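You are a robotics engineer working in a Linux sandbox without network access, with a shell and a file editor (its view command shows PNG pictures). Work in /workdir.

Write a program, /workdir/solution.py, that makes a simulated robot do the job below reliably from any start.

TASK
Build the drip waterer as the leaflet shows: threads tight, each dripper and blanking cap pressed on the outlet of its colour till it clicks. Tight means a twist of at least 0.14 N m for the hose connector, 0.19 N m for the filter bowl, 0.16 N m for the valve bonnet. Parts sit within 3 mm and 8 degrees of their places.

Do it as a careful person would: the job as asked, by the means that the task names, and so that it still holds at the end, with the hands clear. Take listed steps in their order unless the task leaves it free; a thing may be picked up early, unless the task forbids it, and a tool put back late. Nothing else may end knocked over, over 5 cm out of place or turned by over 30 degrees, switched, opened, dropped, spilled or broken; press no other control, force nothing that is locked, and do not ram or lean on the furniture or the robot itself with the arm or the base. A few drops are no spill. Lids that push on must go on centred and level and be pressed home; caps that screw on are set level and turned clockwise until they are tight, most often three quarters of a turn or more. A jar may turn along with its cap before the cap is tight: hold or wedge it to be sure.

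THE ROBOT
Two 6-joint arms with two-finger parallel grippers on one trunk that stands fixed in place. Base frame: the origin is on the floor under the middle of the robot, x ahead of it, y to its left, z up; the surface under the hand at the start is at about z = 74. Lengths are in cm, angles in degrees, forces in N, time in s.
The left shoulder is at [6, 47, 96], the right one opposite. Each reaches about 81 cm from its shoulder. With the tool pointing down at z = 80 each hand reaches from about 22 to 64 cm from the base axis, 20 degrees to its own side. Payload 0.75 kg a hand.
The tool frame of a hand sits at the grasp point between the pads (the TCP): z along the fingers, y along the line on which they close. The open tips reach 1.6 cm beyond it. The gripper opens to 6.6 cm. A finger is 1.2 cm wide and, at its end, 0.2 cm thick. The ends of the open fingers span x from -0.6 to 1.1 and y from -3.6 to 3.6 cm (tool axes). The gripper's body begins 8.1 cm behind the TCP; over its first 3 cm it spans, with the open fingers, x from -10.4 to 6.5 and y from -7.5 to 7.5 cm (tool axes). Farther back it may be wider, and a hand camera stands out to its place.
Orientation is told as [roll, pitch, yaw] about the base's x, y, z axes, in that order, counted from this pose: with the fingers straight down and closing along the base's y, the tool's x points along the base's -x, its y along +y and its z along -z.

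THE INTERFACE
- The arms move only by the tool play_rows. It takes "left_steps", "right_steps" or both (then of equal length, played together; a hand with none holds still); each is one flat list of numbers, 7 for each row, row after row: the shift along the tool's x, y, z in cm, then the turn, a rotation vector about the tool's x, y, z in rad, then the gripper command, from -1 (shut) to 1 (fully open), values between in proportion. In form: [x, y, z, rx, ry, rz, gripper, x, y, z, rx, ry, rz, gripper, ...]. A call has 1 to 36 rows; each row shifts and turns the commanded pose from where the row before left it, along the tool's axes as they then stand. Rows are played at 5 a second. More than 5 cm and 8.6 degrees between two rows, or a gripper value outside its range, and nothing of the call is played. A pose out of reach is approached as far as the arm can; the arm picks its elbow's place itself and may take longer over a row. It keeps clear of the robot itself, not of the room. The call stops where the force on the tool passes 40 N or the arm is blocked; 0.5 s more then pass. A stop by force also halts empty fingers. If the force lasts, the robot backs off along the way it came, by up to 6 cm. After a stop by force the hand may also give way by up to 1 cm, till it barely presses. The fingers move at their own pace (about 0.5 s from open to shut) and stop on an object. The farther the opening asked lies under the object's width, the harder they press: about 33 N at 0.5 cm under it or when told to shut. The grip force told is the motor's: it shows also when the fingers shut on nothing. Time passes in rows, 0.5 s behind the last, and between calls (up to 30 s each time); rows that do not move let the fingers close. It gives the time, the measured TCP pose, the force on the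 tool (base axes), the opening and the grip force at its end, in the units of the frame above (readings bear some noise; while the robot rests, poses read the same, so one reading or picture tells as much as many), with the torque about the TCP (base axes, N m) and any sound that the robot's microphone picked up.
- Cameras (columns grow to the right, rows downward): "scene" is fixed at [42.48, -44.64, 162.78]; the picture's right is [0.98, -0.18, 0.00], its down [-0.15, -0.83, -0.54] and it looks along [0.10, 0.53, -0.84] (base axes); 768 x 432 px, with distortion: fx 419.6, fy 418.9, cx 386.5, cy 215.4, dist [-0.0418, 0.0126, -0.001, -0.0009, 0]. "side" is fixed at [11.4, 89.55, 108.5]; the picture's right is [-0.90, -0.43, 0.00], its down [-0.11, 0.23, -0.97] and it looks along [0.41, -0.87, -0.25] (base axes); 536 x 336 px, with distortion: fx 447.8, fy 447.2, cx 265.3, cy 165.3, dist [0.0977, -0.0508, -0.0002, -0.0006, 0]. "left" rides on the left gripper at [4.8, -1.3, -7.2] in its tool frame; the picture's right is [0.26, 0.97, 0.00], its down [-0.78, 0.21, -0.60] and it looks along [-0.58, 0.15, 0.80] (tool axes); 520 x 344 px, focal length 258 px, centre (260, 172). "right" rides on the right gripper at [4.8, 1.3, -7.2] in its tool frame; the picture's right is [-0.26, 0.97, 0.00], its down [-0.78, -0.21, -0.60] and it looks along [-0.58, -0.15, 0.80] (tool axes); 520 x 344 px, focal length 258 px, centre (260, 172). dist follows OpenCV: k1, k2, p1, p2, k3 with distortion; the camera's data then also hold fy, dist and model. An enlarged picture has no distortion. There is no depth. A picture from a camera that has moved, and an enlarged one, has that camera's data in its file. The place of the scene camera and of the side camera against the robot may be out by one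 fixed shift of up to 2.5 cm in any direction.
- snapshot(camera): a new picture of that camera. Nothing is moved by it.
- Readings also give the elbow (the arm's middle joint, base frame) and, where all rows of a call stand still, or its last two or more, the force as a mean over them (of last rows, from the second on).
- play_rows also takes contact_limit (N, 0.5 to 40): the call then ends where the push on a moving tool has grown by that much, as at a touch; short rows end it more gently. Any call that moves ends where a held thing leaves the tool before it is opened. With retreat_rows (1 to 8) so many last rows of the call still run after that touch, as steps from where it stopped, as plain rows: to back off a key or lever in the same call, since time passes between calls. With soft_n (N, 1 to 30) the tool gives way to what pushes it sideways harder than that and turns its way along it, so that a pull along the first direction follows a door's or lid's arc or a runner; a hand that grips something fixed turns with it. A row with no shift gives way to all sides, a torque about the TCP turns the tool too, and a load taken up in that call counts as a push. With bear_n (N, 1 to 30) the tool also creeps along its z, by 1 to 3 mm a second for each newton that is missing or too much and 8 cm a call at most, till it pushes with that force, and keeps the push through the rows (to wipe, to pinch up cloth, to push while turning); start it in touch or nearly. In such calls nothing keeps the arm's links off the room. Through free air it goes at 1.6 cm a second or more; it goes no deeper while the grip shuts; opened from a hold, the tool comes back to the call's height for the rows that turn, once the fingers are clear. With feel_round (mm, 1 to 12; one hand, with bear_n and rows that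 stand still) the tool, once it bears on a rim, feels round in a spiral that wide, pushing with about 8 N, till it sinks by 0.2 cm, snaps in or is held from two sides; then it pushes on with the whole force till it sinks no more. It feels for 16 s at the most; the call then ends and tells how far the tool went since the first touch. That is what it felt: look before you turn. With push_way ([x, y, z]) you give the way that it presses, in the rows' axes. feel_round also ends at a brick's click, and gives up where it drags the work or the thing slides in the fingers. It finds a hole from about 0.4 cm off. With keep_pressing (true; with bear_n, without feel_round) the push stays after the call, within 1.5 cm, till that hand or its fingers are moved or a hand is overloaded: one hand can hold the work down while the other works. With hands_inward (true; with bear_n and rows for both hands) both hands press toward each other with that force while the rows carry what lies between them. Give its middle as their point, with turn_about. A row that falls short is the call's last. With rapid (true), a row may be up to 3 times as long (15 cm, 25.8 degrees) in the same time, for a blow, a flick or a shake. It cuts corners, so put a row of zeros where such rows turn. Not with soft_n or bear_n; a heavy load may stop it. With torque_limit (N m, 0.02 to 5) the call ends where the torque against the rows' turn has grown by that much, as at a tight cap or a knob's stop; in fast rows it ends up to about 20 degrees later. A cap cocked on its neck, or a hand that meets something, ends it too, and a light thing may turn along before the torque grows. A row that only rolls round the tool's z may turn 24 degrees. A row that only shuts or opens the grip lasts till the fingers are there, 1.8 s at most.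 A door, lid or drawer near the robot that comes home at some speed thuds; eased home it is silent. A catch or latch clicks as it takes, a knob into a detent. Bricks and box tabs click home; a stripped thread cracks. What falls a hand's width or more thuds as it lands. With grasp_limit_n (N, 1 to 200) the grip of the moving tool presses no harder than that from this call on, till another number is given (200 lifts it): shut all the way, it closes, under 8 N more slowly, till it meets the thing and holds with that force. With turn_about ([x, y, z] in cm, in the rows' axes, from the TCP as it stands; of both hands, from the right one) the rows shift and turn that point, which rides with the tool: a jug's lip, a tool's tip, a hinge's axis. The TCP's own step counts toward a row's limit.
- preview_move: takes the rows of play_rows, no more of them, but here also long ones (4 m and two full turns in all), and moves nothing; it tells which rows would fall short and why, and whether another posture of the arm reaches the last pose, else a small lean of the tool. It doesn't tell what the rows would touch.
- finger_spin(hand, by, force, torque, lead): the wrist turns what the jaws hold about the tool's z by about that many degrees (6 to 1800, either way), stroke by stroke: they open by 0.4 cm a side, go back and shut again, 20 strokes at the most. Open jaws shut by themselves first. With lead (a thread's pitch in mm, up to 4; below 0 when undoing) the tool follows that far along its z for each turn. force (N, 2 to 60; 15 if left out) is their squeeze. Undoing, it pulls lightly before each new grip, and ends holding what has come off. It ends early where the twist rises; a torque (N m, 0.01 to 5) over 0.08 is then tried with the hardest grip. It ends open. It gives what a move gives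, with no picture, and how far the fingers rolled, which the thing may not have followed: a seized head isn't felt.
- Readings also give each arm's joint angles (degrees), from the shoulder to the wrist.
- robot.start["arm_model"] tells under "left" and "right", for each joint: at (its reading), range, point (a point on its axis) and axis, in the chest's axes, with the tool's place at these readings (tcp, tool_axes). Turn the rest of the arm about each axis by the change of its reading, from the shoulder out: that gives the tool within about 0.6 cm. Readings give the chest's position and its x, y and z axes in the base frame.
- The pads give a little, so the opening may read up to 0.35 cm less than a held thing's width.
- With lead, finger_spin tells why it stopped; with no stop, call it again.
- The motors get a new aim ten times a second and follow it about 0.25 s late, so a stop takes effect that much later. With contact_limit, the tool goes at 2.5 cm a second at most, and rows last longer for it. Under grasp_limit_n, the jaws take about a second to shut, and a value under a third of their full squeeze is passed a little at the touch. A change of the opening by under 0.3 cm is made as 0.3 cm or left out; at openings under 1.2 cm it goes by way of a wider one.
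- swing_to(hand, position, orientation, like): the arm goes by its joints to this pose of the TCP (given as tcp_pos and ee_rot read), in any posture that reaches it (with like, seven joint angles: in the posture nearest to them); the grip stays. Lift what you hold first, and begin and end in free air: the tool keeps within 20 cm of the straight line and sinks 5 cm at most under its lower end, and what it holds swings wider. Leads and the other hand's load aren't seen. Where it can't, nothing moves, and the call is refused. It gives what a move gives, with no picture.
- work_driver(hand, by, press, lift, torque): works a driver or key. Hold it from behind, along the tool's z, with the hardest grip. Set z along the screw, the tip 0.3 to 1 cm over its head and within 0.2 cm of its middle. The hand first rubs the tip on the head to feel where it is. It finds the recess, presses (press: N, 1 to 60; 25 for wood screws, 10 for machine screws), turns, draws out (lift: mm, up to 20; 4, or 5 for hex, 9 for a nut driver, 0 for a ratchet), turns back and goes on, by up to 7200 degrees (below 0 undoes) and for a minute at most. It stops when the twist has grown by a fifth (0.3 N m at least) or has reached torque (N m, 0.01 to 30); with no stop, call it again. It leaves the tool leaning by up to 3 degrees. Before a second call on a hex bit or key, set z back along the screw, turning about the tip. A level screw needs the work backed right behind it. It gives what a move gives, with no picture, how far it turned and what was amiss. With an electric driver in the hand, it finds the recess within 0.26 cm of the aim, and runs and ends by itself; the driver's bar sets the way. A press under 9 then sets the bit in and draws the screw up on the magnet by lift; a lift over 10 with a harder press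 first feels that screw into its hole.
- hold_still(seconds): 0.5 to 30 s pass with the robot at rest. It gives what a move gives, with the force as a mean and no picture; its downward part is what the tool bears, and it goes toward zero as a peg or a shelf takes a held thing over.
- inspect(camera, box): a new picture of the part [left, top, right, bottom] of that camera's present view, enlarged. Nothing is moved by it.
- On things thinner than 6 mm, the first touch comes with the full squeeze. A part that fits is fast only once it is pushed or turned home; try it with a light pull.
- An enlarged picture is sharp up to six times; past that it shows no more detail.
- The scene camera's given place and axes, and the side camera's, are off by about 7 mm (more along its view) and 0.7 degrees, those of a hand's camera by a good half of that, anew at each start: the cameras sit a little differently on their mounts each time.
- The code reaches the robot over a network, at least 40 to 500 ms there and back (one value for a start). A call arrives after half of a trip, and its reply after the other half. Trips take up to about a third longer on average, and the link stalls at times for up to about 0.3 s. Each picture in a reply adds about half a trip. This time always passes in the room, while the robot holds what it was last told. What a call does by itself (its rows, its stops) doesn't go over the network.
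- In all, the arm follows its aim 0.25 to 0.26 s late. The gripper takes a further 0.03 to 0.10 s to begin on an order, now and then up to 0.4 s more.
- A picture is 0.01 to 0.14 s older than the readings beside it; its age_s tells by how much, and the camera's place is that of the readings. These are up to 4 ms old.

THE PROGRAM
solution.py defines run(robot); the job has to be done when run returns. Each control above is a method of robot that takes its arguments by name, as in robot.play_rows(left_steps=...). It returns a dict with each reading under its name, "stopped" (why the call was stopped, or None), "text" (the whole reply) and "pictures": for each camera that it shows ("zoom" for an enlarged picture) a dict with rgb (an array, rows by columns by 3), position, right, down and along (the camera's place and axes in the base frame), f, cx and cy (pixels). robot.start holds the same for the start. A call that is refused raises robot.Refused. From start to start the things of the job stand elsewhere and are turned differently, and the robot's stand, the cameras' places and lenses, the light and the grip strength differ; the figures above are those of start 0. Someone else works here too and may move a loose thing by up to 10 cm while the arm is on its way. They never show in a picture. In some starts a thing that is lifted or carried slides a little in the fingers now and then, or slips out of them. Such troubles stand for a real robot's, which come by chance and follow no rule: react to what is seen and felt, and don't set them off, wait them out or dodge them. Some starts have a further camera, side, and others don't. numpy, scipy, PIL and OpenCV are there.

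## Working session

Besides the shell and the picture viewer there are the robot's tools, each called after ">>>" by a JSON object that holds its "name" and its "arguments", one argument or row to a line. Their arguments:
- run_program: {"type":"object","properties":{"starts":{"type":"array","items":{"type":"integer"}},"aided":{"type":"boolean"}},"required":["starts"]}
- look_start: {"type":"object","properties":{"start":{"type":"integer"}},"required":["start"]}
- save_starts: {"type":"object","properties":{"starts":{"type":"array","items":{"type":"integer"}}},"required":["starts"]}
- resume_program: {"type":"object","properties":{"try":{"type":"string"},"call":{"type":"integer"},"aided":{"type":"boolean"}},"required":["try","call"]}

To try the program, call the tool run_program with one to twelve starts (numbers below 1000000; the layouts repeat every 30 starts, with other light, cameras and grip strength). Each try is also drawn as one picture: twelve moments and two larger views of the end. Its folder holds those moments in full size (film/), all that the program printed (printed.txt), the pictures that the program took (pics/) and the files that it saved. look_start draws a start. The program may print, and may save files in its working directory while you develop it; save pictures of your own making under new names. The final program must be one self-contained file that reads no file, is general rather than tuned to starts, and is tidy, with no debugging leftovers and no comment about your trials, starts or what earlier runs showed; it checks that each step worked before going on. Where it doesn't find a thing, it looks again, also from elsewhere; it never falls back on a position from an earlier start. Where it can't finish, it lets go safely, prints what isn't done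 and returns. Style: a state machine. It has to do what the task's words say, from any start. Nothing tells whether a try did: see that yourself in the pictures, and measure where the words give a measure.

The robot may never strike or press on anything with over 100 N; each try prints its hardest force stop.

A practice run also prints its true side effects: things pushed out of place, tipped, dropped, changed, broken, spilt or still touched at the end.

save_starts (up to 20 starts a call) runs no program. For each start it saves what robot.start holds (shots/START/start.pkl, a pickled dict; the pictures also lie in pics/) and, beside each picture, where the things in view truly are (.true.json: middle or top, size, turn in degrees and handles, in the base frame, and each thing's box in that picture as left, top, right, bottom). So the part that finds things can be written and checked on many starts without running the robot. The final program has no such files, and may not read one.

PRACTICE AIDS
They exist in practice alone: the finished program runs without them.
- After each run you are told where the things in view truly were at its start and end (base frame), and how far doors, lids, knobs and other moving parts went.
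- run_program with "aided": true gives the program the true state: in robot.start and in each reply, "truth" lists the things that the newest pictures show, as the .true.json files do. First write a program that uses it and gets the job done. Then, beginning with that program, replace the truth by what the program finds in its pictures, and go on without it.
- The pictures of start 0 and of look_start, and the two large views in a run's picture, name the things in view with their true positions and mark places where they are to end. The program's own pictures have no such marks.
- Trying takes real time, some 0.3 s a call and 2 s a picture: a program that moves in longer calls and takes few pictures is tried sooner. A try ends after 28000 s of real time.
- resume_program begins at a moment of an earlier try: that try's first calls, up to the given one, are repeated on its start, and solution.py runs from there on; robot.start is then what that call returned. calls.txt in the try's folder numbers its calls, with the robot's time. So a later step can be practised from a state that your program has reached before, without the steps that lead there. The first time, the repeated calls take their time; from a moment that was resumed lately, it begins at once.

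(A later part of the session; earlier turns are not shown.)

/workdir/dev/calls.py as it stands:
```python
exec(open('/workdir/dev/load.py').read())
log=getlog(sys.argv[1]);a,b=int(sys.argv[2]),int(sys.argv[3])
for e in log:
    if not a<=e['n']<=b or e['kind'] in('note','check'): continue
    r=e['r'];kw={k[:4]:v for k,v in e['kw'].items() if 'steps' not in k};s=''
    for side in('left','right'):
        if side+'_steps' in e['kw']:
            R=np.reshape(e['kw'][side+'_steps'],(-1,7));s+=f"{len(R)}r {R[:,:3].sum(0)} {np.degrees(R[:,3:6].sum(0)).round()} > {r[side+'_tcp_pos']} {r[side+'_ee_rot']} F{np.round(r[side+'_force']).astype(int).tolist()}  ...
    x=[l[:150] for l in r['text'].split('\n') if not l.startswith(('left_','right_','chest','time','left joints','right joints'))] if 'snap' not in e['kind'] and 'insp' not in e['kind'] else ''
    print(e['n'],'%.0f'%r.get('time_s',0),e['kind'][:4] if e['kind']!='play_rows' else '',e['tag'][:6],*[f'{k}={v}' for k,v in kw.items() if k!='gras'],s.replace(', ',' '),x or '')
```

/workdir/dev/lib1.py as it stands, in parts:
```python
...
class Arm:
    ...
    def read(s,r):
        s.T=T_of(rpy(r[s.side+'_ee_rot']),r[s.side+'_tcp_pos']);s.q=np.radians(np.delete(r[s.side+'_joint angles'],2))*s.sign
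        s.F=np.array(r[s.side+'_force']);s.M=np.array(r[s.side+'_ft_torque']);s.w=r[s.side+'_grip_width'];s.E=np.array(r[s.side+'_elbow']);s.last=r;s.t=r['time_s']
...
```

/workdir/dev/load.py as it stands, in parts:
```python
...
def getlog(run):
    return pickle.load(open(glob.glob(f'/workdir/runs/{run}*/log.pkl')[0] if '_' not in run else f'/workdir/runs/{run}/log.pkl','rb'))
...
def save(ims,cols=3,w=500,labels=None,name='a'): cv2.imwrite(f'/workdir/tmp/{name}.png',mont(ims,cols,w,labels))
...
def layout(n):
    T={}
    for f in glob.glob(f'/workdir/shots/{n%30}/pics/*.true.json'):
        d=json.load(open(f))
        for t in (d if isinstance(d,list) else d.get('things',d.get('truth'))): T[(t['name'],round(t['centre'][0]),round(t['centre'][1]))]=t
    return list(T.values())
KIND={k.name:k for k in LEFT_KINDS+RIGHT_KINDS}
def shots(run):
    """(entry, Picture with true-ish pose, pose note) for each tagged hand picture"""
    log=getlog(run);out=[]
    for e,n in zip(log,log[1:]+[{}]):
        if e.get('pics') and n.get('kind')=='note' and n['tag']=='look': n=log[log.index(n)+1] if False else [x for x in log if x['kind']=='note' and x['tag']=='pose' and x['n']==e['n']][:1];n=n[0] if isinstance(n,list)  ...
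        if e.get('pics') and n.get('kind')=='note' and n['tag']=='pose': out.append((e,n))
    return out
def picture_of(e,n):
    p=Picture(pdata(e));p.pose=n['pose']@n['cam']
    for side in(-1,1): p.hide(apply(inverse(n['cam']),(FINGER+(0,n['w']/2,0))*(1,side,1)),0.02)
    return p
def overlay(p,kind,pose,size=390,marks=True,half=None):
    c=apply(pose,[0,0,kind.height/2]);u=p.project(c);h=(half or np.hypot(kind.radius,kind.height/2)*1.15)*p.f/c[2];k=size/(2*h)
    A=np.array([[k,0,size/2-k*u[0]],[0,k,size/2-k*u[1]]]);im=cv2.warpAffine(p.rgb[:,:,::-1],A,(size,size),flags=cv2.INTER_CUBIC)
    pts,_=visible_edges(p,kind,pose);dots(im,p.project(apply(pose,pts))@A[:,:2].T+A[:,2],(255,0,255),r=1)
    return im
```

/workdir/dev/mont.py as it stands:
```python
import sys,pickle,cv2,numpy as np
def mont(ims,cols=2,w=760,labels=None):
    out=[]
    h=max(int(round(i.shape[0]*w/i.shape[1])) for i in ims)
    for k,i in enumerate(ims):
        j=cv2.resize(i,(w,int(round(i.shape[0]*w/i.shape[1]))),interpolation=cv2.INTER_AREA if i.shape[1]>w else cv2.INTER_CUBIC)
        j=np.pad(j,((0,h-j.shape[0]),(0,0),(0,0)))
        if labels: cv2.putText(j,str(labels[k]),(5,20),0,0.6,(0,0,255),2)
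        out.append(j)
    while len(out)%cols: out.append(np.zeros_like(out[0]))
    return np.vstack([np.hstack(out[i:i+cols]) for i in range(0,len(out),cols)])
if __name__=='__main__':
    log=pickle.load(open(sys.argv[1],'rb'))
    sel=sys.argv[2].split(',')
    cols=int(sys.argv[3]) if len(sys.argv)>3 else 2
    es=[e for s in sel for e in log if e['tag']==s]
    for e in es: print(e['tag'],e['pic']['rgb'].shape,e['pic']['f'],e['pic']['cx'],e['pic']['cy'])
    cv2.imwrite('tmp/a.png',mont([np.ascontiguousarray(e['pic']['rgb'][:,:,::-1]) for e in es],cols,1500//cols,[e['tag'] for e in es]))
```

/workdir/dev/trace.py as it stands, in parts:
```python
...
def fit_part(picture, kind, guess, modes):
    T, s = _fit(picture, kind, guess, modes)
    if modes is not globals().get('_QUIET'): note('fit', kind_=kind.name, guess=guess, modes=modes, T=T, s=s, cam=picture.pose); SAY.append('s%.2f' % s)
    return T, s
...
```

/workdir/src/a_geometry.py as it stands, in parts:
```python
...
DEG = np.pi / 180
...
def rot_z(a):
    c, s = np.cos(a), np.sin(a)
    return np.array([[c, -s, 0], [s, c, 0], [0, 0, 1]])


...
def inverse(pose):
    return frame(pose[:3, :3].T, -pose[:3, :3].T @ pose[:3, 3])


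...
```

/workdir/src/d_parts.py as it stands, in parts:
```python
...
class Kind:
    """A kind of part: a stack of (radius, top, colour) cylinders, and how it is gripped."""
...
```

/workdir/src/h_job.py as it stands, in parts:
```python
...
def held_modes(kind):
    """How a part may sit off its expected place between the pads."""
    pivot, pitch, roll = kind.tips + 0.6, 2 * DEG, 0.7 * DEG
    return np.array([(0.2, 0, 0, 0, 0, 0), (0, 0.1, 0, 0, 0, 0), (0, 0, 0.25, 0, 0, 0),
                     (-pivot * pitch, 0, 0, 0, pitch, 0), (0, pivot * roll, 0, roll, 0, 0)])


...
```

```bash
cd /workdir; python3 dev/calls.py 023_start2 166 175 | cut -c1-250; echo; python3 dev/calls.py 023_start26 538 549 | cut -c1-250; echo; python3 dev/calls.py 023_start11 564 568 | cut -c1-290; echo; python3 dev/calls.py 023_start8 279 312 | grep -v " snap " | cut -c1-200; rm -f tmp/a.png;  python3 dev/fits.py 023_start8 270-316
```

```text
166 231  align  3r [0.32 0.05 0.67] [-0. -0. -0.] > [46.21 4.87 81.77] [-3.2 -25.5 54.6] F[1 3 3] M0.0 w2.27 g33 
167 232  press  3r [1.16 0.08 0.99] [-0.  2. -0.] > [46.24 4.81 81.61] [-3.2 -25.3 54.6] F[5 6 12] M-0.03 w2.27 g33 
168 234  press  3r [0.95 0.06 0.83] [-0.  1. -0.] > [46.24 4.8 81.6] [-3.1 -25.5 54.5] F[8 12 16] M-0.05 w2.27 g33 
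169 235  press  3r [0.76 0.05 0.66] [-0.  1. -0.] > [46.24 4.79 81.6] [-2.9 -25.5 54.1] F[1 1 16] M-0.01 w2.27 g33 
170 236  press  3r [0.75 0.05 0.67] [-0.  1. -0.] > [46.24 4.78 81.6] [-3.0 -25.5 54.2] F[14 18 22] M-0.06 w2.27 g33 
171 237  press  3r [0.75 0.05 0.67] [-0.  1. -0.] > [46.24 4.77 81.6] [-3.2 -25.5 54.4] F[8 10 22] M-0.02 w2.27 g33 
172 238  press  3r [0.74 0.05 0.67] [-0.  1. -0.] > [46.21 4.88 81.61] [-3.0 -25.8 54.3] F[8 11 3] M0.0 w2.27 g33 ['stops so far: 1, the hardest at 40 N', 'stopped in row 3 (right hand): the force on the tool passed its limit at 40 N (the readings ar
173 240  press  3r [-1.03 -0.08 -1.3 ] [ 0. -1.  0.] > [46.18 4.83 81.68] [-3.2 -25.5 54.5] F[1 2 -3] M-0.03 w2.27 g34 ['stops so far: 1, the hardest at 40 N']
174 241  press  2r [0. 0. 0.] [0. 0. 0.] > [46.19 4.88 81.74] [-3.2 -25.7 54.5] F[4 6 -3] M0.0 w3.16 g0 ['stops so far: 1, the hardest at 40 N']
175 242  press  3r [-2.58 -0.31 -4.5 ] [ 0. -1.  0.] > [46.26 4.93 86.04] [-3.3 -26.1 54.2] F[0 0 -6] M0.0 w3.16 g0 ['stops so far: 1, the hardest at 40 N']

538 862  align  3r [0.14 0.01 0.63] [-0.  0. -0.] > [40.89 3.93 82.34] [-0.4 -12.5 54.9] F[2 4 5] M-0.04 w1.78 g32 
539 864  press  3r [ 0.75 -0.    1.03] [ 0.  2. -0.] > [40.9 3.96 82.32] [-0.5 -12.7 55.0] F[4 7 15] M-0.01 w1.78 g33 
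540 865  press  3r [0.62 0.   0.86] [ 0.  1. -0.] > [40.9 3.95 82.31] [-0.5 -12.7 55.1] F[7 12 18] M-0.04 w1.78 g33 
541 866  press  3r [ 0.49 -0.    0.69] [ 0.  1. -0.] > [40.89 3.92 82.31] [-0.5 -12.8 55.1] F[8 12 23] M-0.03 w1.78 g33 
542 868  press  3r [ 0.49 -0.    0.69] [ 0.  1. -0.] > [40.88 3.86 82.27] [-0.4 -12.7 54.8] F[2 4 24] M0.03 w1.78 g33 
543 869  press  3r [ 0.48 -0.    0.68] [ 0.  1. -0.] > [40.69 3.69 81.96] [-0.3 -12.2 54.9] F[-4 -4 19] M-0.02 w1.78 g33 
544 870  press  3r [ 0.48 -0.    0.68] [ 0.  1. -0.] > [40.59 3.45 81.57] [-0.5 -11.4 55.1] F[8 13 31] M-0.02 w1.54 g33 
545 872  press  3r [ 0.35 -0.    0.51] [ 0.  1. -0.] > [40.59 3.45 81.57] [-0.5 -11.4 55.1] F[3 5 32] M0.04 w1.54 g33 
546 873  press  3r [ 0.35 -0.    0.51] [ 0.  1. -0.] > [40.58 3.45 81.58] [-0.5 -11.4 55.1] F[-4 -5 1] M0.05 w1.54 g33 ['stops so far: 1, the hardest at 40 N', 'stopped in row 3 (right hand): the force on the tool passed its limit at 40 N (the readin
547 874  press  3r [-0.66 -0.01 -1.42] [-0. -1.  0.] > [40.58 3.46 81.7] [-0.6 -11.3 55.2] F[-4 -4 -4] M0.01 w1.54 g33 ['stops so far: 1, the hardest at 40 N']
548 875  press  2r [0. 0. 0.] [0. 0. 0.] > [40.55 3.51 81.76] [-0.5 -11.3 55.1] F[-2 -3 -4] M0.01 w2.42 g0 ['stops so far: 1, the hardest at 40 N']
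549 877  press  3r [-1.4  -0.05 -4.96] [ 0. -1.  0.] > [40.6 3.54 86.04] [-0.5 -12.1 55.0] F[-1 -2 -6] M0.0 w2.42 g0 ['stops so far: 1, the hardest at 40 N']

564 1021  align  4r [ 0.17 -0.09  0.73] [ 0. -0.  0.] > [52.57 -3.32 83.07] [5.9 -14.2 39.6] F[9 8 11] M0.06 w1.52 g33 
565 1023  press  3r [ 0.77 -0.16  1.09] [0. 2. 0.] > [52.56 -3.31 83.06] [6.1 -14.2 39.6] F[3 3 14] M0.01 w1.52 g33 
566 1024  press  3r [ 0.64 -0.13  0.91] [0. 1. 0.] > [52.52 -3.38 83.01] [6.1 -13.9 39.5] F[-8 -6 14] M-0.01 w1.52 g33 
567 1026  press  3r [ 0.5  -0.1   0.72] [0. 1. 0.] > [52.03 -3.74 82.1] [6.0 -12.1 39.8] F[-13 -12 -1] M-0.05 w0.0 g26 ['heard: snap', 'stopped in row 3 (right hand): the held thing left the tool; the commanded pose is now the measured one']
568 1028  after_ 8r [ -1.47   1.6  -14.04] [-0. -2. -2.] > [50.68 -4.99 94.41] [6.1 -13.2 41.0] F[18 16 2] M-0.04 w0.0 g26 

279 456  align  9r [ 0.22 -0.23  0.5 ] [ 0.  1. -0.] > [51.3 -7.44 83.56] [3.5 -2.3 40.9] F[4 2 2] M0.02 w2.27 g33 
280 458  align  9r [ 0.16  0.08 -0.42] [ 0. -0. -0.] > [51.19 -7.45 83.92] [3.4 -2.5 40.9] F[4 4 4] M-0.02 w2.27 g33 
281 461  align  9r [ 0.18 -0.03  0.12] [0. 0. 0.] > [51.06 -7.62 83.65] [3.3 -1.9 40.8] F[3 2 3] M0.0 w2.27 g33 
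282 462  align  1r [0. 0. 0.] [0. 0. 0.] > [51.06 -7.63 83.61] [3.3 -1.9 40.8] F[2 2 3] M-0.02 w2.27 g33 
284 464  align  3r [ 0.19 -0.04  0.8 ] [-0.  1.  0.] > [51.11 -7.6 83.2] [3.2 -1.8 41.2] F[-13 -10 4] M0.0 w2.27 g33 
285 466  align  10r [-0.1 -0.   0. ] [ 0. -0.  0.] > [51.19 -7.56 82.7] [3.2 -1.9 41.2] F[6 5 3] M-0.02 w2.27 g33 
286 467  align  1r [0. 0. 0.] [0. 0. 0.] > [51.18 -7.56 82.69] [3.3 -1.9 41.2] F[6 5 3] M0.02 w2.27 g33 
288 469  align  2r [ 0.09  0.17 -3.05] [ 0. -1. -0.] > [50.66 -7.91 83.35] [3.4 -0.1 41.4] F[12 10 -3] M0.01 w2.27 g33 
289 470  align  1r [0. 0. 0.] [0. 0. 0.] > [50.65 -7.93 83.38] [3.4 0.0 41.3] F[12 10 -2] M-0.01 w2.25 g33 
291 474  align  9r [-0.15 -0.24  2.55] [ 0.  4. -1.] > [50.92 -7.75 83.19] [3.1 1.2 41.8] F[3 4 5] M-0.02 w2.25 g33 
292 476  align  9r [0.3  0.05 0.52] [0. 1. 0.] > [50.74 -7.94 83.36] [3.1 2.0 42.0] F[-8 -6 9] M0.0 w2.25 g32 
293 479  align  9r [0.24 0.04 0.36] [0. 1. 0.] > [50.4 -7.86 83.35] [3.4 2.3 41.9] F[4 4 15] M0.0 w2.25 g33 
294 481  align  9r [ 0.2  -0.11  0.25] [0. 1. 0.] > [50.32 -7.97 83.27] [3.0 2.9 42.0] F[0 1 18] M-0.02 w2.27 g33 
295 482  align  1r [0. 0. 0.] [0. 0. 0.] > [50.33 -7.97 83.27] [3.0 2.9 42.0] F[-2 1 18] M-0.02 w2.27 g33 
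297 484  align  3r [ 0.14 -0.03  0.83] [-0.  1.  0.] > [50.36 -7.96 83.27] [3.0 2.7 42.1] F[-12 -8 18] M-0.03 w2.27 g33 
298 487  align  10r [-0.1 -0.  -0. ] [ 0. -0. -0.] > [50.36 -7.95 83.25] [2.8 2.6 42.0] F[0 2 22] M-0.07 w2.27 g33 
299 490  align  10r [-0.1 -0.  -0. ] [ 0. -0. -0.] > [50.4 -7.94 83.27] [2.7 2.5 42.2] F[-15 -12 19] M-0.05 w2.27 g33 
300 493  align  10r [-0.1 -0.  -0. ] [ 0. -0. -0.] > [50.44 -7.91 83.23] [2.5 2.2 42.1] F[-1 2 23] M-0.02 w2.27 g33 
301 496  align  10r [-0.1 -0.  -0. ] [ 0. -0. -0.] > [50.56 -7.85 83.17] [2.6 1.9 41.9] F[0 2 21] M-0.05 w2.27 g33 
302 498  align  10r [-0.1 -0.  -0. ] [ 0. -0. -0.] > [50.65 -7.79 83.14] [2.6 1.7 42.0] F[0 2 21] M-0.01 w2.27 g33 
303 500  align  1r [0. 0. 0.] [0. 0. 0.] > [50.66 -7.79 83.14] [2.7 1.7 42.0] F[1 1 21] M-0.02 w2.27 g33 
305 501  align  2r [ 0.58  0.25 -4.84] [ 0. -4.  0.] > [49.93 -8.64 83.43] [2.8 2.0 41.3] F[17 14 0] M0.03 w2.27 g33 
306 502  align  1r [0. 0. 0.] [0. 0. 0.] > [49.89 -8.69 83.44] [2.8 2.1 41.3] F[18 16 -2] M0.02 w2.27 g33 
308 506  align  11r [ 4.33 -0.33  3.88] [-0. 21. -1.] > [46.3 -12.08 82.52] [3.3 20.0 43.4] F[-4 -3 2] M0.0 w2.27 g33 
309 509  align  9r [0.14 0.23 0.49] [-0.  1.  0.] > [46.02 -12.11 82.16] [3.6 20.6 43.5] F[4 2 2] M-0.03 w2.27 g33 
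310 511  align  9r [0.13 0.06 0.35] [0. 1. 0.] > [45.67 -12.21 81.38] [3.5 21.9 43.4] F[6 6 3] M-0.04 w2.27 g33 
311 514  align  9r [ 0.12 -0.04  0.25] [-0.  0. -0.] > [45.59 -12.25 81.48] [3.9 22.0 43.5] F[-5 -4 2] M0.01 w2.27 g33 
312 515  align  1r [0. 0. 0.] [0. 0. 0.] > [45.59 -12.26 81.47] [3.9 22.0 43.5] F[-4 -4 1] M0.03 w2.27 g33 
```

View /workdir/tmp/a.png

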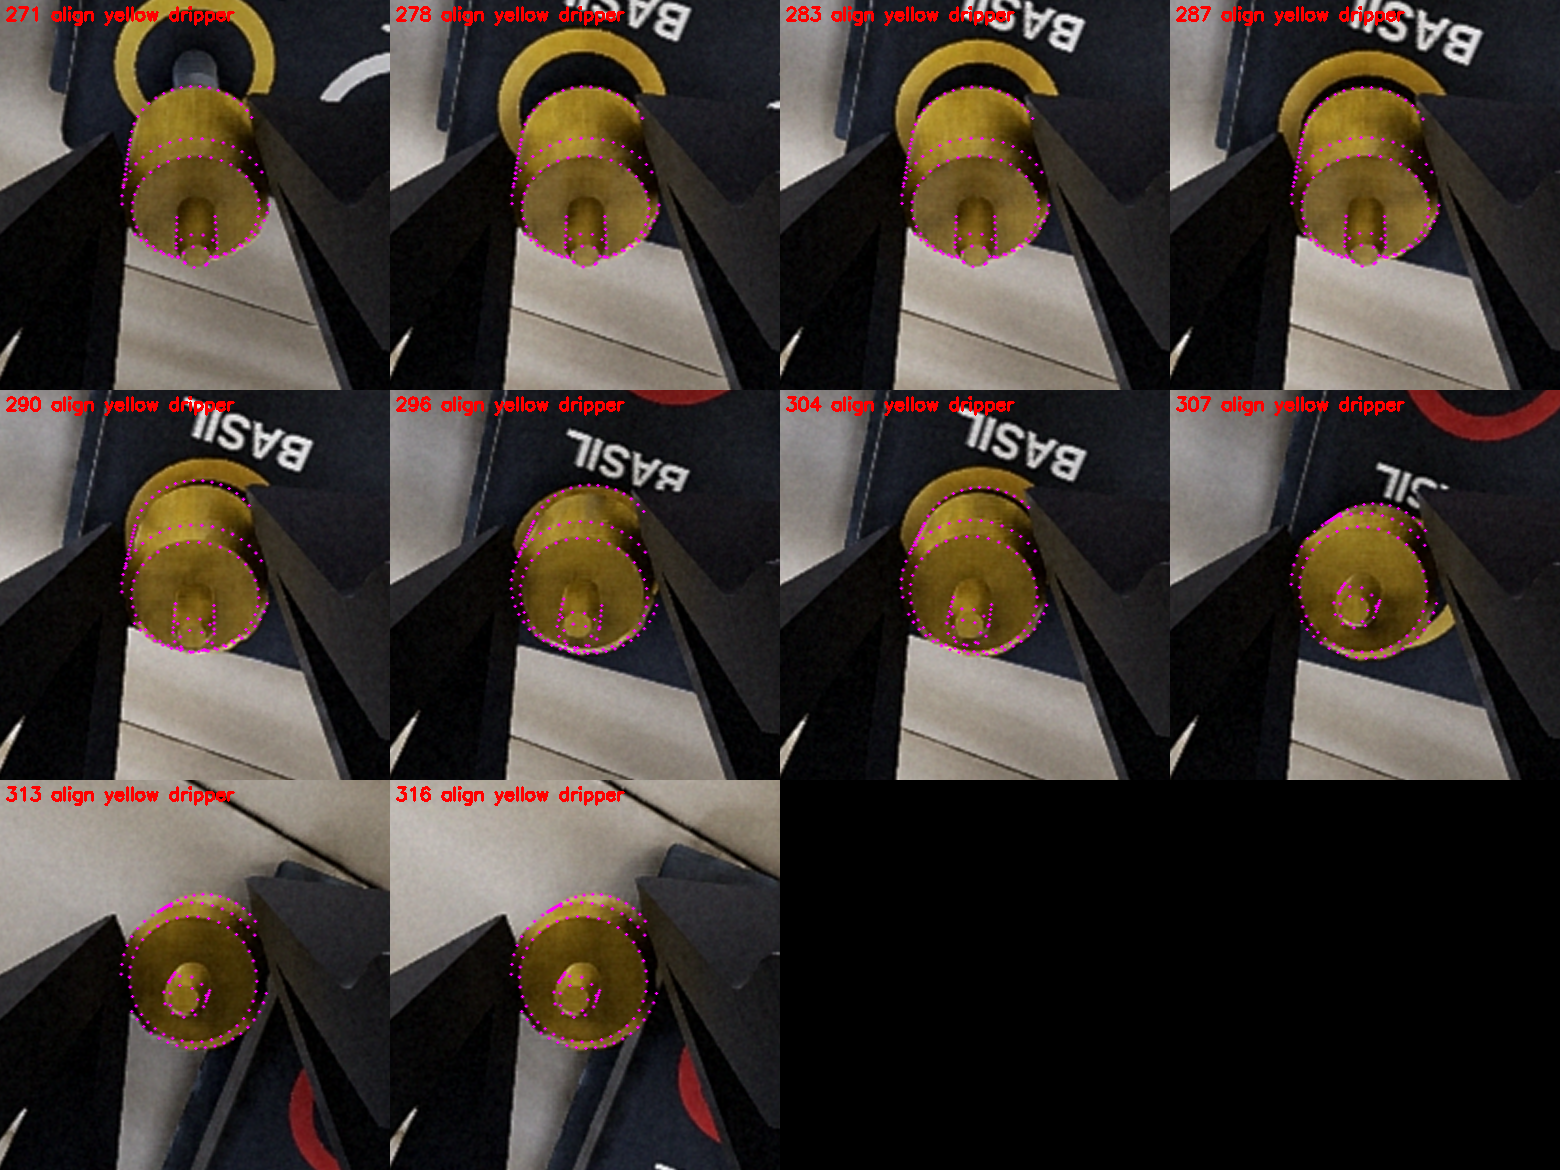

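```bash
cd /workdir; cat > tmp/bias.py <<'E'
exec(open('/workdir/dev/load.py').read())
print({t['name']:t['size'] for t in layout(2)})
data=[]
for run in('023_start2','023_start26','023_start8','023_start11'):
    log=getlog(run);S={e['n']:(e,n) for e,n in shots(run)}
    for e in log:
        if e['kind']=='note' and e['tag']=='try' and e['ok'] and abs(e['g'][0])<1:
            f=[x for x in log if x['kind']=='note' and x['tag']=='fit' and x['n']==e['n']][-1]
            p=picture_of(*S[e['n']]);R=e['M'][:3,:3].T@rot_z(e['yaw'])
            data.append((e['k'],p,f['T'],R,e['g'],(inverse(e['M'])@p.pose)[:3,:3]))
def test(mk,cap):
    out=[]
    for k,p,T,R,g,C in data:
        if (k=='blanking cap')!=cap: continue
        kind=mk(k.split()[0]);T2,s=fit_part(p,kind,T,held_modes(kind))
        out.append([*(R.T@(g+C@(T2-T)[:3,3])),s,(R.T@C@T2[:3,2])[0]/DEG])
    out=np.array(out);return out.mean(0),out.std(0)
for R,r2,h in[(1.18,1.0,1.8),(1.2,1.0,1.8),(1.2,1.02,1.8),(1.2,1.04,1.82),(1.21,1.03,1.8),(1.22,1.04,1.8)]:
    print(R,r2,h,*test(lambda c:Kind('d',[(R,h,c),(r2,2.0,c),(0.3,2.95,c),(0.2,3.1,c)],0,.65,200),False))
for R,r2,h in[(.93,.74,1.6),(.95,.75,1.6),(.95,.78,1.6),(.96,.8,1.62),(.97,.8,1.6),(.98,.78,1.6)]:
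    print(R,r2,h,*test(lambda c:Kind('c',[(R,h,c),(r2,1.8,c)],0,.55,200),True))
ims=[overlay(p,KIND[k],T) for k,p,T,*_ in data if k=='blanking cap'][::2][:4]+[overlay(p,KIND[k],T) for k,p,T,*_ in data if k!='blanking cap'][3::7][:4]
save(ims,4,390)
E
rm -f tmp/a.png; python3 tmp/bias.py
```

```text
{'drip manifold': [35.0, 12.5, 7.0], 'filter screen': [2.8, 2.8, 5.2], 'valve piston': [1.8, 1.8, 3.4], 'valve spring': [1.5, 1.5, 2.0], 'filter bowl': [4.8, 4.8, 6.2], 'valve bonnet': [3.6, 3.6, 5.1], 'hose connector': [3.3, 3.3, 4.3], 'blue dripper': [2.4, 2.4, 3.1], 'yellow dripper': [2.4, 2.4, 3.1], 'green dripper': [2.4, 2.4, 3.1], 'red dripper': [2.4, 2.4, 3.1], 'blanking cap': [1.9, 1.9, 1.8]}
1.18 1.0 1.8 [-0.11 -0.01 -0.5   0.8  -0.31] [0.03 0.02 0.13 0.06 0.9 ]
1.2 1.0 1.8 [-0.07 -0.01 -0.55  0.81 -0.52] [0.03 0.02 0.14 0.06 0.93]
1.2 1.02 1.8 [-0.05 -0.01 -0.57  0.81  0.02] [0.03 0.02 0.14 0.06 0.94]
1.2 1.04 1.82 [-0.05 -0.02 -0.6   0.81  0.48] [0.03 0.02 0.14 0.06 0.94]
1.21 1.03 1.8 [-0.03 -0.02 -0.61  0.82  0.18] [0.03 0.02 0.15 0.06 0.96]
1.22 1.04 1.8 [ 0.   -0.02 -0.63  0.82  0.32] [0.03 0.02 0.15 0.05 0.97]
0.93 0.74 1.6 [-0.21 -0.01 -0.53  0.84 -0.12] [0.03 0.02 0.14 0.05 0.95]
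0.95 0.75 1.6 [-0.14 -0.01 -0.6   0.84  0.01] [0.03 0.02 0.15 0.07 0.95]
0.95 0.78 1.6 [-0.12 -0.01 -0.64  0.85  0.85] [0.03 0.02 0.15 0.06 0.91]
0.96 0.8 1.62 [-0.08 -0.01 -0.69  0.82  1.06] [0.03 0.02 0.15 0.02 0.89]
0.97 0.8 1.6 [-0.06 -0.01 -0.7   0.83  1.05] [0.04 0.02 0.16 0.03 0.94]
0.98 0.78 1.6 [-0.03 -0.01 -0.72  0.83  0.59] [0.03 0.02 0.15 0.04 0.97]
```

View /workdir/tmp/a.png

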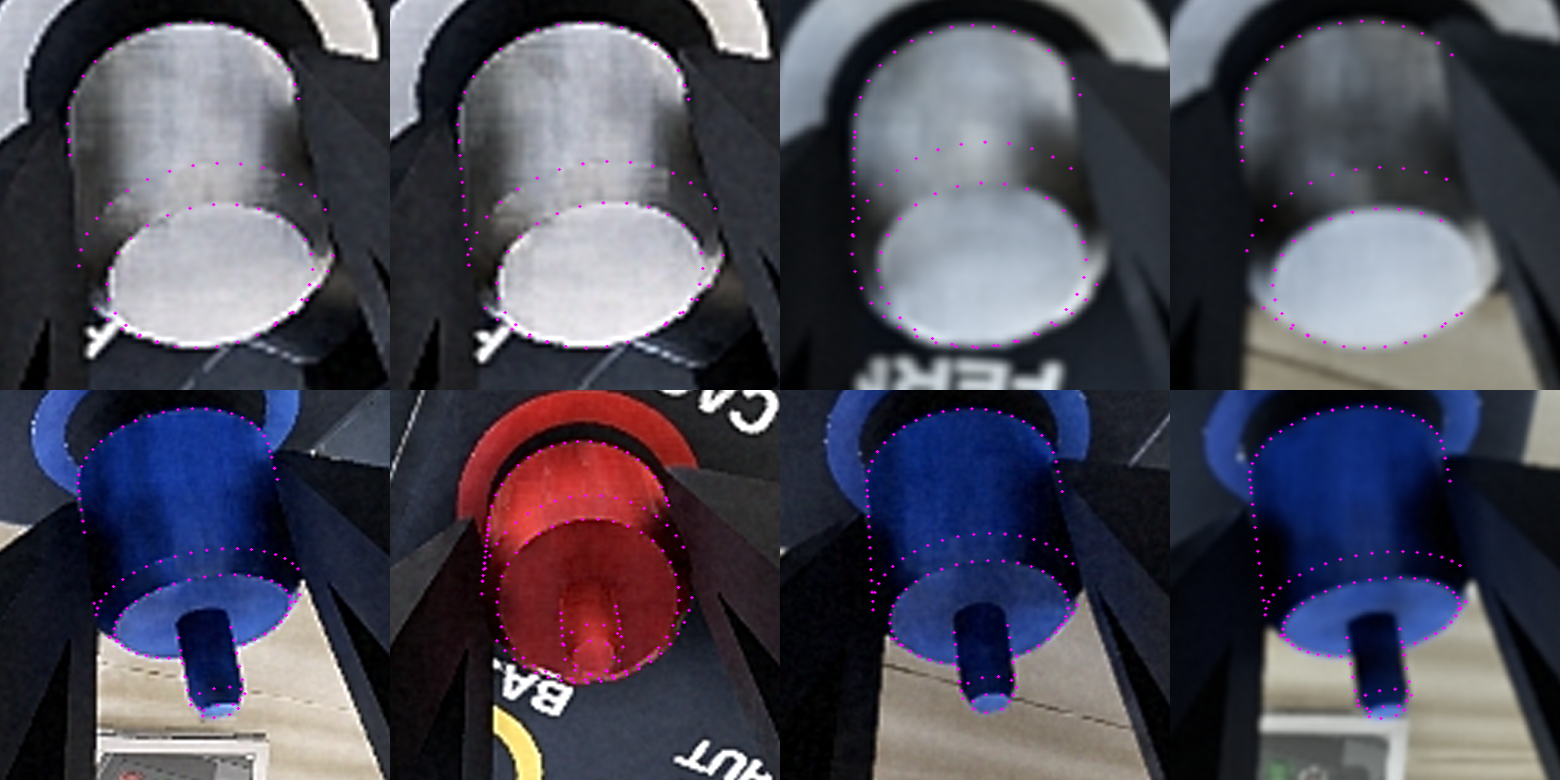

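```bash
cd /workdir && wc -l src/*.py dev/*.py && cat src/a_geometry.py src/b_picture.py
```

```text
   109 src/a_geometry.py
   101 src/b_picture.py
   230 src/c_manifold.py
   157 src/d_parts.py
   318 src/e_arm.py
    68 src/f_calibration.py
   213 src/g_planning.py
   491 src/h_job.py
    10 dev/calls.py
    70 dev/common.py
    24 dev/fits.py
    20 dev/geo.py
    49 dev/harness.py
    32 dev/lib0.py
    70 dev/lib1.py
    57 dev/load.py
    18 dev/mont.py
     5 dev/resume.py
    12 dev/show.py
     6 dev/startinfo.py
    60 dev/trace.py
    12 dev/truth_eyes.py
  2132 total
"""Builds the drip waterer of the leaflet with a two-armed robot.

Lengths are in cm, angles in rad and forces in N.  Poses are 4 x 4 matrices.
"""
import collections
import contextlib
import functools
import itertools

import cv2
import numpy as np
from scipy.spatial import ConvexHull
from scipy.spatial.transform import Rotation

DEG = np.pi / 180
TABLE = 74.0
UP = np.array([0.0, 0.0, 1.0])
TOOL_DOWN = np.diag([-1.0, 1.0, -1.0])


# ---------------------------------------------------------------- geometry

def rot_x(a):
    c, s = np.cos(a), np.sin(a)
    return np.array([[1, 0, 0], [0, c, -s], [0, s, c]])


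def rot_y(a):
    c, s = np.cos(a), np.sin(a)
    return np.array([[c, 0, s], [0, 1, 0], [-s, 0, c]])


def rot_z(a):
    c, s = np.cos(a), np.sin(a)
    return np.array([[c, -s, 0], [s, c, 0], [0, 0, 1]])


def turn(vector):
    return Rotation.from_rotvec(vector).as_matrix()


def turn_vector(matrix):
    return Rotation.from_matrix(matrix).as_rotvec()


def frame(rotation=None, position=(0, 0, 0)):
    pose = np.eye(4)
    if rotation is not None:
        pose[:3, :3] = rotation
    pose[:3, 3] = position
    return pose


def inverse(pose):
    return frame(pose[:3, :3].T, -pose[:3, :3].T @ pose[:3, 3])


def apply(pose, points):
    return np.asarray(points, float) @ pose[:3, :3].T + pose[:3, 3]


def step_pose(step):
    """The pose made of a shift step[:3] and a turn step[3:]."""
    return frame(turn(step[3:]), step[:3])


def pose_step(pose):
    return np.concatenate([pose[:3, 3], turn_vector(pose[:3, :3])])


def shifted(pose, shift):
    return frame(pose[:3, :3], pose[:3, 3] + shift)


def norm(vector):
    return float(np.linalg.norm(vector))


def unit(vectors):
    vectors = np.asarray(vectors, float)
    return vectors / np.maximum(np.linalg.norm(vectors, axis=-1, keepdims=True), 1e-9)


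def wrap(angle):
    return (angle + np.pi) % (2 * np.pi) - np.pi


def heading(vector):
    return float(np.arctan2(vector[1], vector[0]))


def angle_between(a, b):
    return float(np.arccos(np.clip(unit(a) @ unit(b), -1, 1)))


def turn_onto(a, b):
    """The smallest turn that takes direction a to direction b."""
    return turn(unit(np.cross(a, b)) * angle_between(a, b))


def circle(count):
    a = (np.arange(count) + 0.5) * 2 * np.pi / count
    return np.stack([np.cos(a), np.sin(a), 0 * a], -1)


def on_table(x, y, yaw=0.0):
    return frame(rot_z(yaw), (x, y, TABLE))


# ---------------------------------------------------------------- pictures

TONES = np.array([[0.2, 0.6, 0.4], [0.2, -0.6, 0.4], [0.2, 0.0, -0.8]], np.float32)


class Picture:
    """A picture with its pinhole model; points are given in the camera's frame."""

    def __init__(self, data):
        self.f, self.centre = float(data["f"]), np.array([data["cx"], data["cy"]]) - 0.5
        self.rgb = np.ascontiguousarray(data["rgb"], np.uint8)
        if "dist" in data:
            seen = np.array([[self.f, 0, self.centre[0]], [0, data.get("fy", self.f), self.centre[1]], [0, 0, 1]])
            ideal = seen.copy()
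            ideal[1, 1] = self.f
            self.rgb = cv2.undistort(self.rgb, seen, np.array(data["dist"], float), None, ideal)
        u, _, v = np.linalg.svd(np.array([data["right"], data["down"], data["along"]], float).T)
        self.pose = frame(u @ v, data["position"])
        self.size = np.array(self.rgb.shape[1::-1])
        self.colour = cv2.GaussianBlur(self.rgb.astype(np.float32), (0, 0), 0.6)
        self.value = self.colour.max(axis=2)
        self.tones = self.colour @ TONES
        self.hidden, self.solids = np.zeros(self.value.shape, np.uint8), []

    def project(self, points):
        return self.centre + self.f * points[..., :2] / np.maximum(points[..., 2:], 0.5)

    def rays(self, pixels):
        flat = (np.asarray(pixels, float) - self.centre) / self.f
        return np.concatenate([flat, np.ones_like(flat[..., :1])], -1)

    def hide(self, points, margin):
        """Marks the convex hull of the points as a thing in the way."""
        self.solids.append(ConvexHull(points).equations)
        hull = cv2.convexHull(np.round(self.project(points)).astype(np.int32))
        cv2.fillConvexPoly(self.hidden, hull, 1)
        cv2.polylines(self.hidden, [hull], True, 1, max(1, int(round(2 * margin * self.f))))

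    def shows(self, pixels, border=2):
        inside = np.all((pixels >= border) & (pixels <= self.size - 1 - border), axis=-1)
        spot = np.clip(np.round(pixels), 0, self.size - 1).astype(int)
        return inside & (self.hidden[spot[..., 1], spot[..., 0]] == 0)

    def sees(self, points):
        """Which points lie in view, with no marked thing before them."""
        pixels = self.project(points)
        seen = np.all((pixels >= 2) & (pixels <= self.size - 3), axis=-1) & (points[:, 2] > 2)
        for faces in self.solids:
            rate = points @ faces[:, :3].T
            crossing = -faces[:, 3] / np.where(np.abs(rate) < 1e-9, 1e-9, rate)
            enter, leave = np.where(rate < 0, crossing, 0).max(1), np.where(rate < 0, 1, crossing).min(1)
            seen &= enter > np.minimum(leave, 0.98)
        return seen


def sample(image, pixels):
    """Image values at a 2-d array of pixel positions."""
    return cv2.remap(image, np.ascontiguousarray(pixels, np.float32), None, cv2.INTER_LINEAR,
                     borderMode=cv2.BORDER_REPLICATE)


def peak(scores, offsets):
    """Place and height of the maximum of each row, and whether it lies inside the row."""
    rows = np.arange(len(scores))
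    best = scores.argmax(axis=1)
    mid = np.clip(best, 1, scores.shape[1] - 2)
    a, b, c = scores[rows, mid - 1], scores[rows, mid], scores[rows, mid + 1]
    fraction = np.clip(0.5 * (a - c) / np.minimum(a - 2 * b + c, -1e-9), -1, 1)
    return offsets[mid] + fraction * (offsets[1] - offsets[0]), b, best == mid


def normal_rows(picture, points, normals):
    """How the pixels move along their normals with a shift and a turn about the camera."""
    x, y, z = points.T
    by_shift = picture.f / z[:, None] * np.stack(
        [normals[:, 0], normals[:, 1], -(normals[:, 0] * x + normals[:, 1] * y) / z], -1)
    return np.hstack([by_shift, np.cross(points, by_shift)])


def image_normals(picture, points, tangents):
    along = unit(picture.project(points + 0.01 * tangents) - picture.project(points))
    return np.stack([along[:, 1], -along[:, 0]], -1)


def hits_cylinder(points, eye, centre, radius, top):
    """Whether an upright cylinder stands between each point and the eye above it."""
    way = eye - points
    last = np.clip((top - points[:, 2]) / np.maximum(way[:, 2], 1e-6), 0, 1)
    start = points[:, :2] - centre
    t = np.clip(-(start * way[:, :2]).sum(1) / np.maximum((way[:, :2] ** 2).sum(1), 1e-9), 0, last)
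    return (last > 0) & (np.linalg.norm(start + t[:, None] * way[:, :2], axis=1) < radius)


def hits_box(points, eye, low, high):
    way = eye - points
    way = np.where(np.abs(way) < 1e-9, 1e-9, way)
    a, b = (low - points) / way, (high - points) / way
    enter, leave = np.minimum(a, b).max(axis=1), np.maximum(a, b).min(axis=1)
    return (enter < leave) & (leave > 0) & (enter < 1)
```

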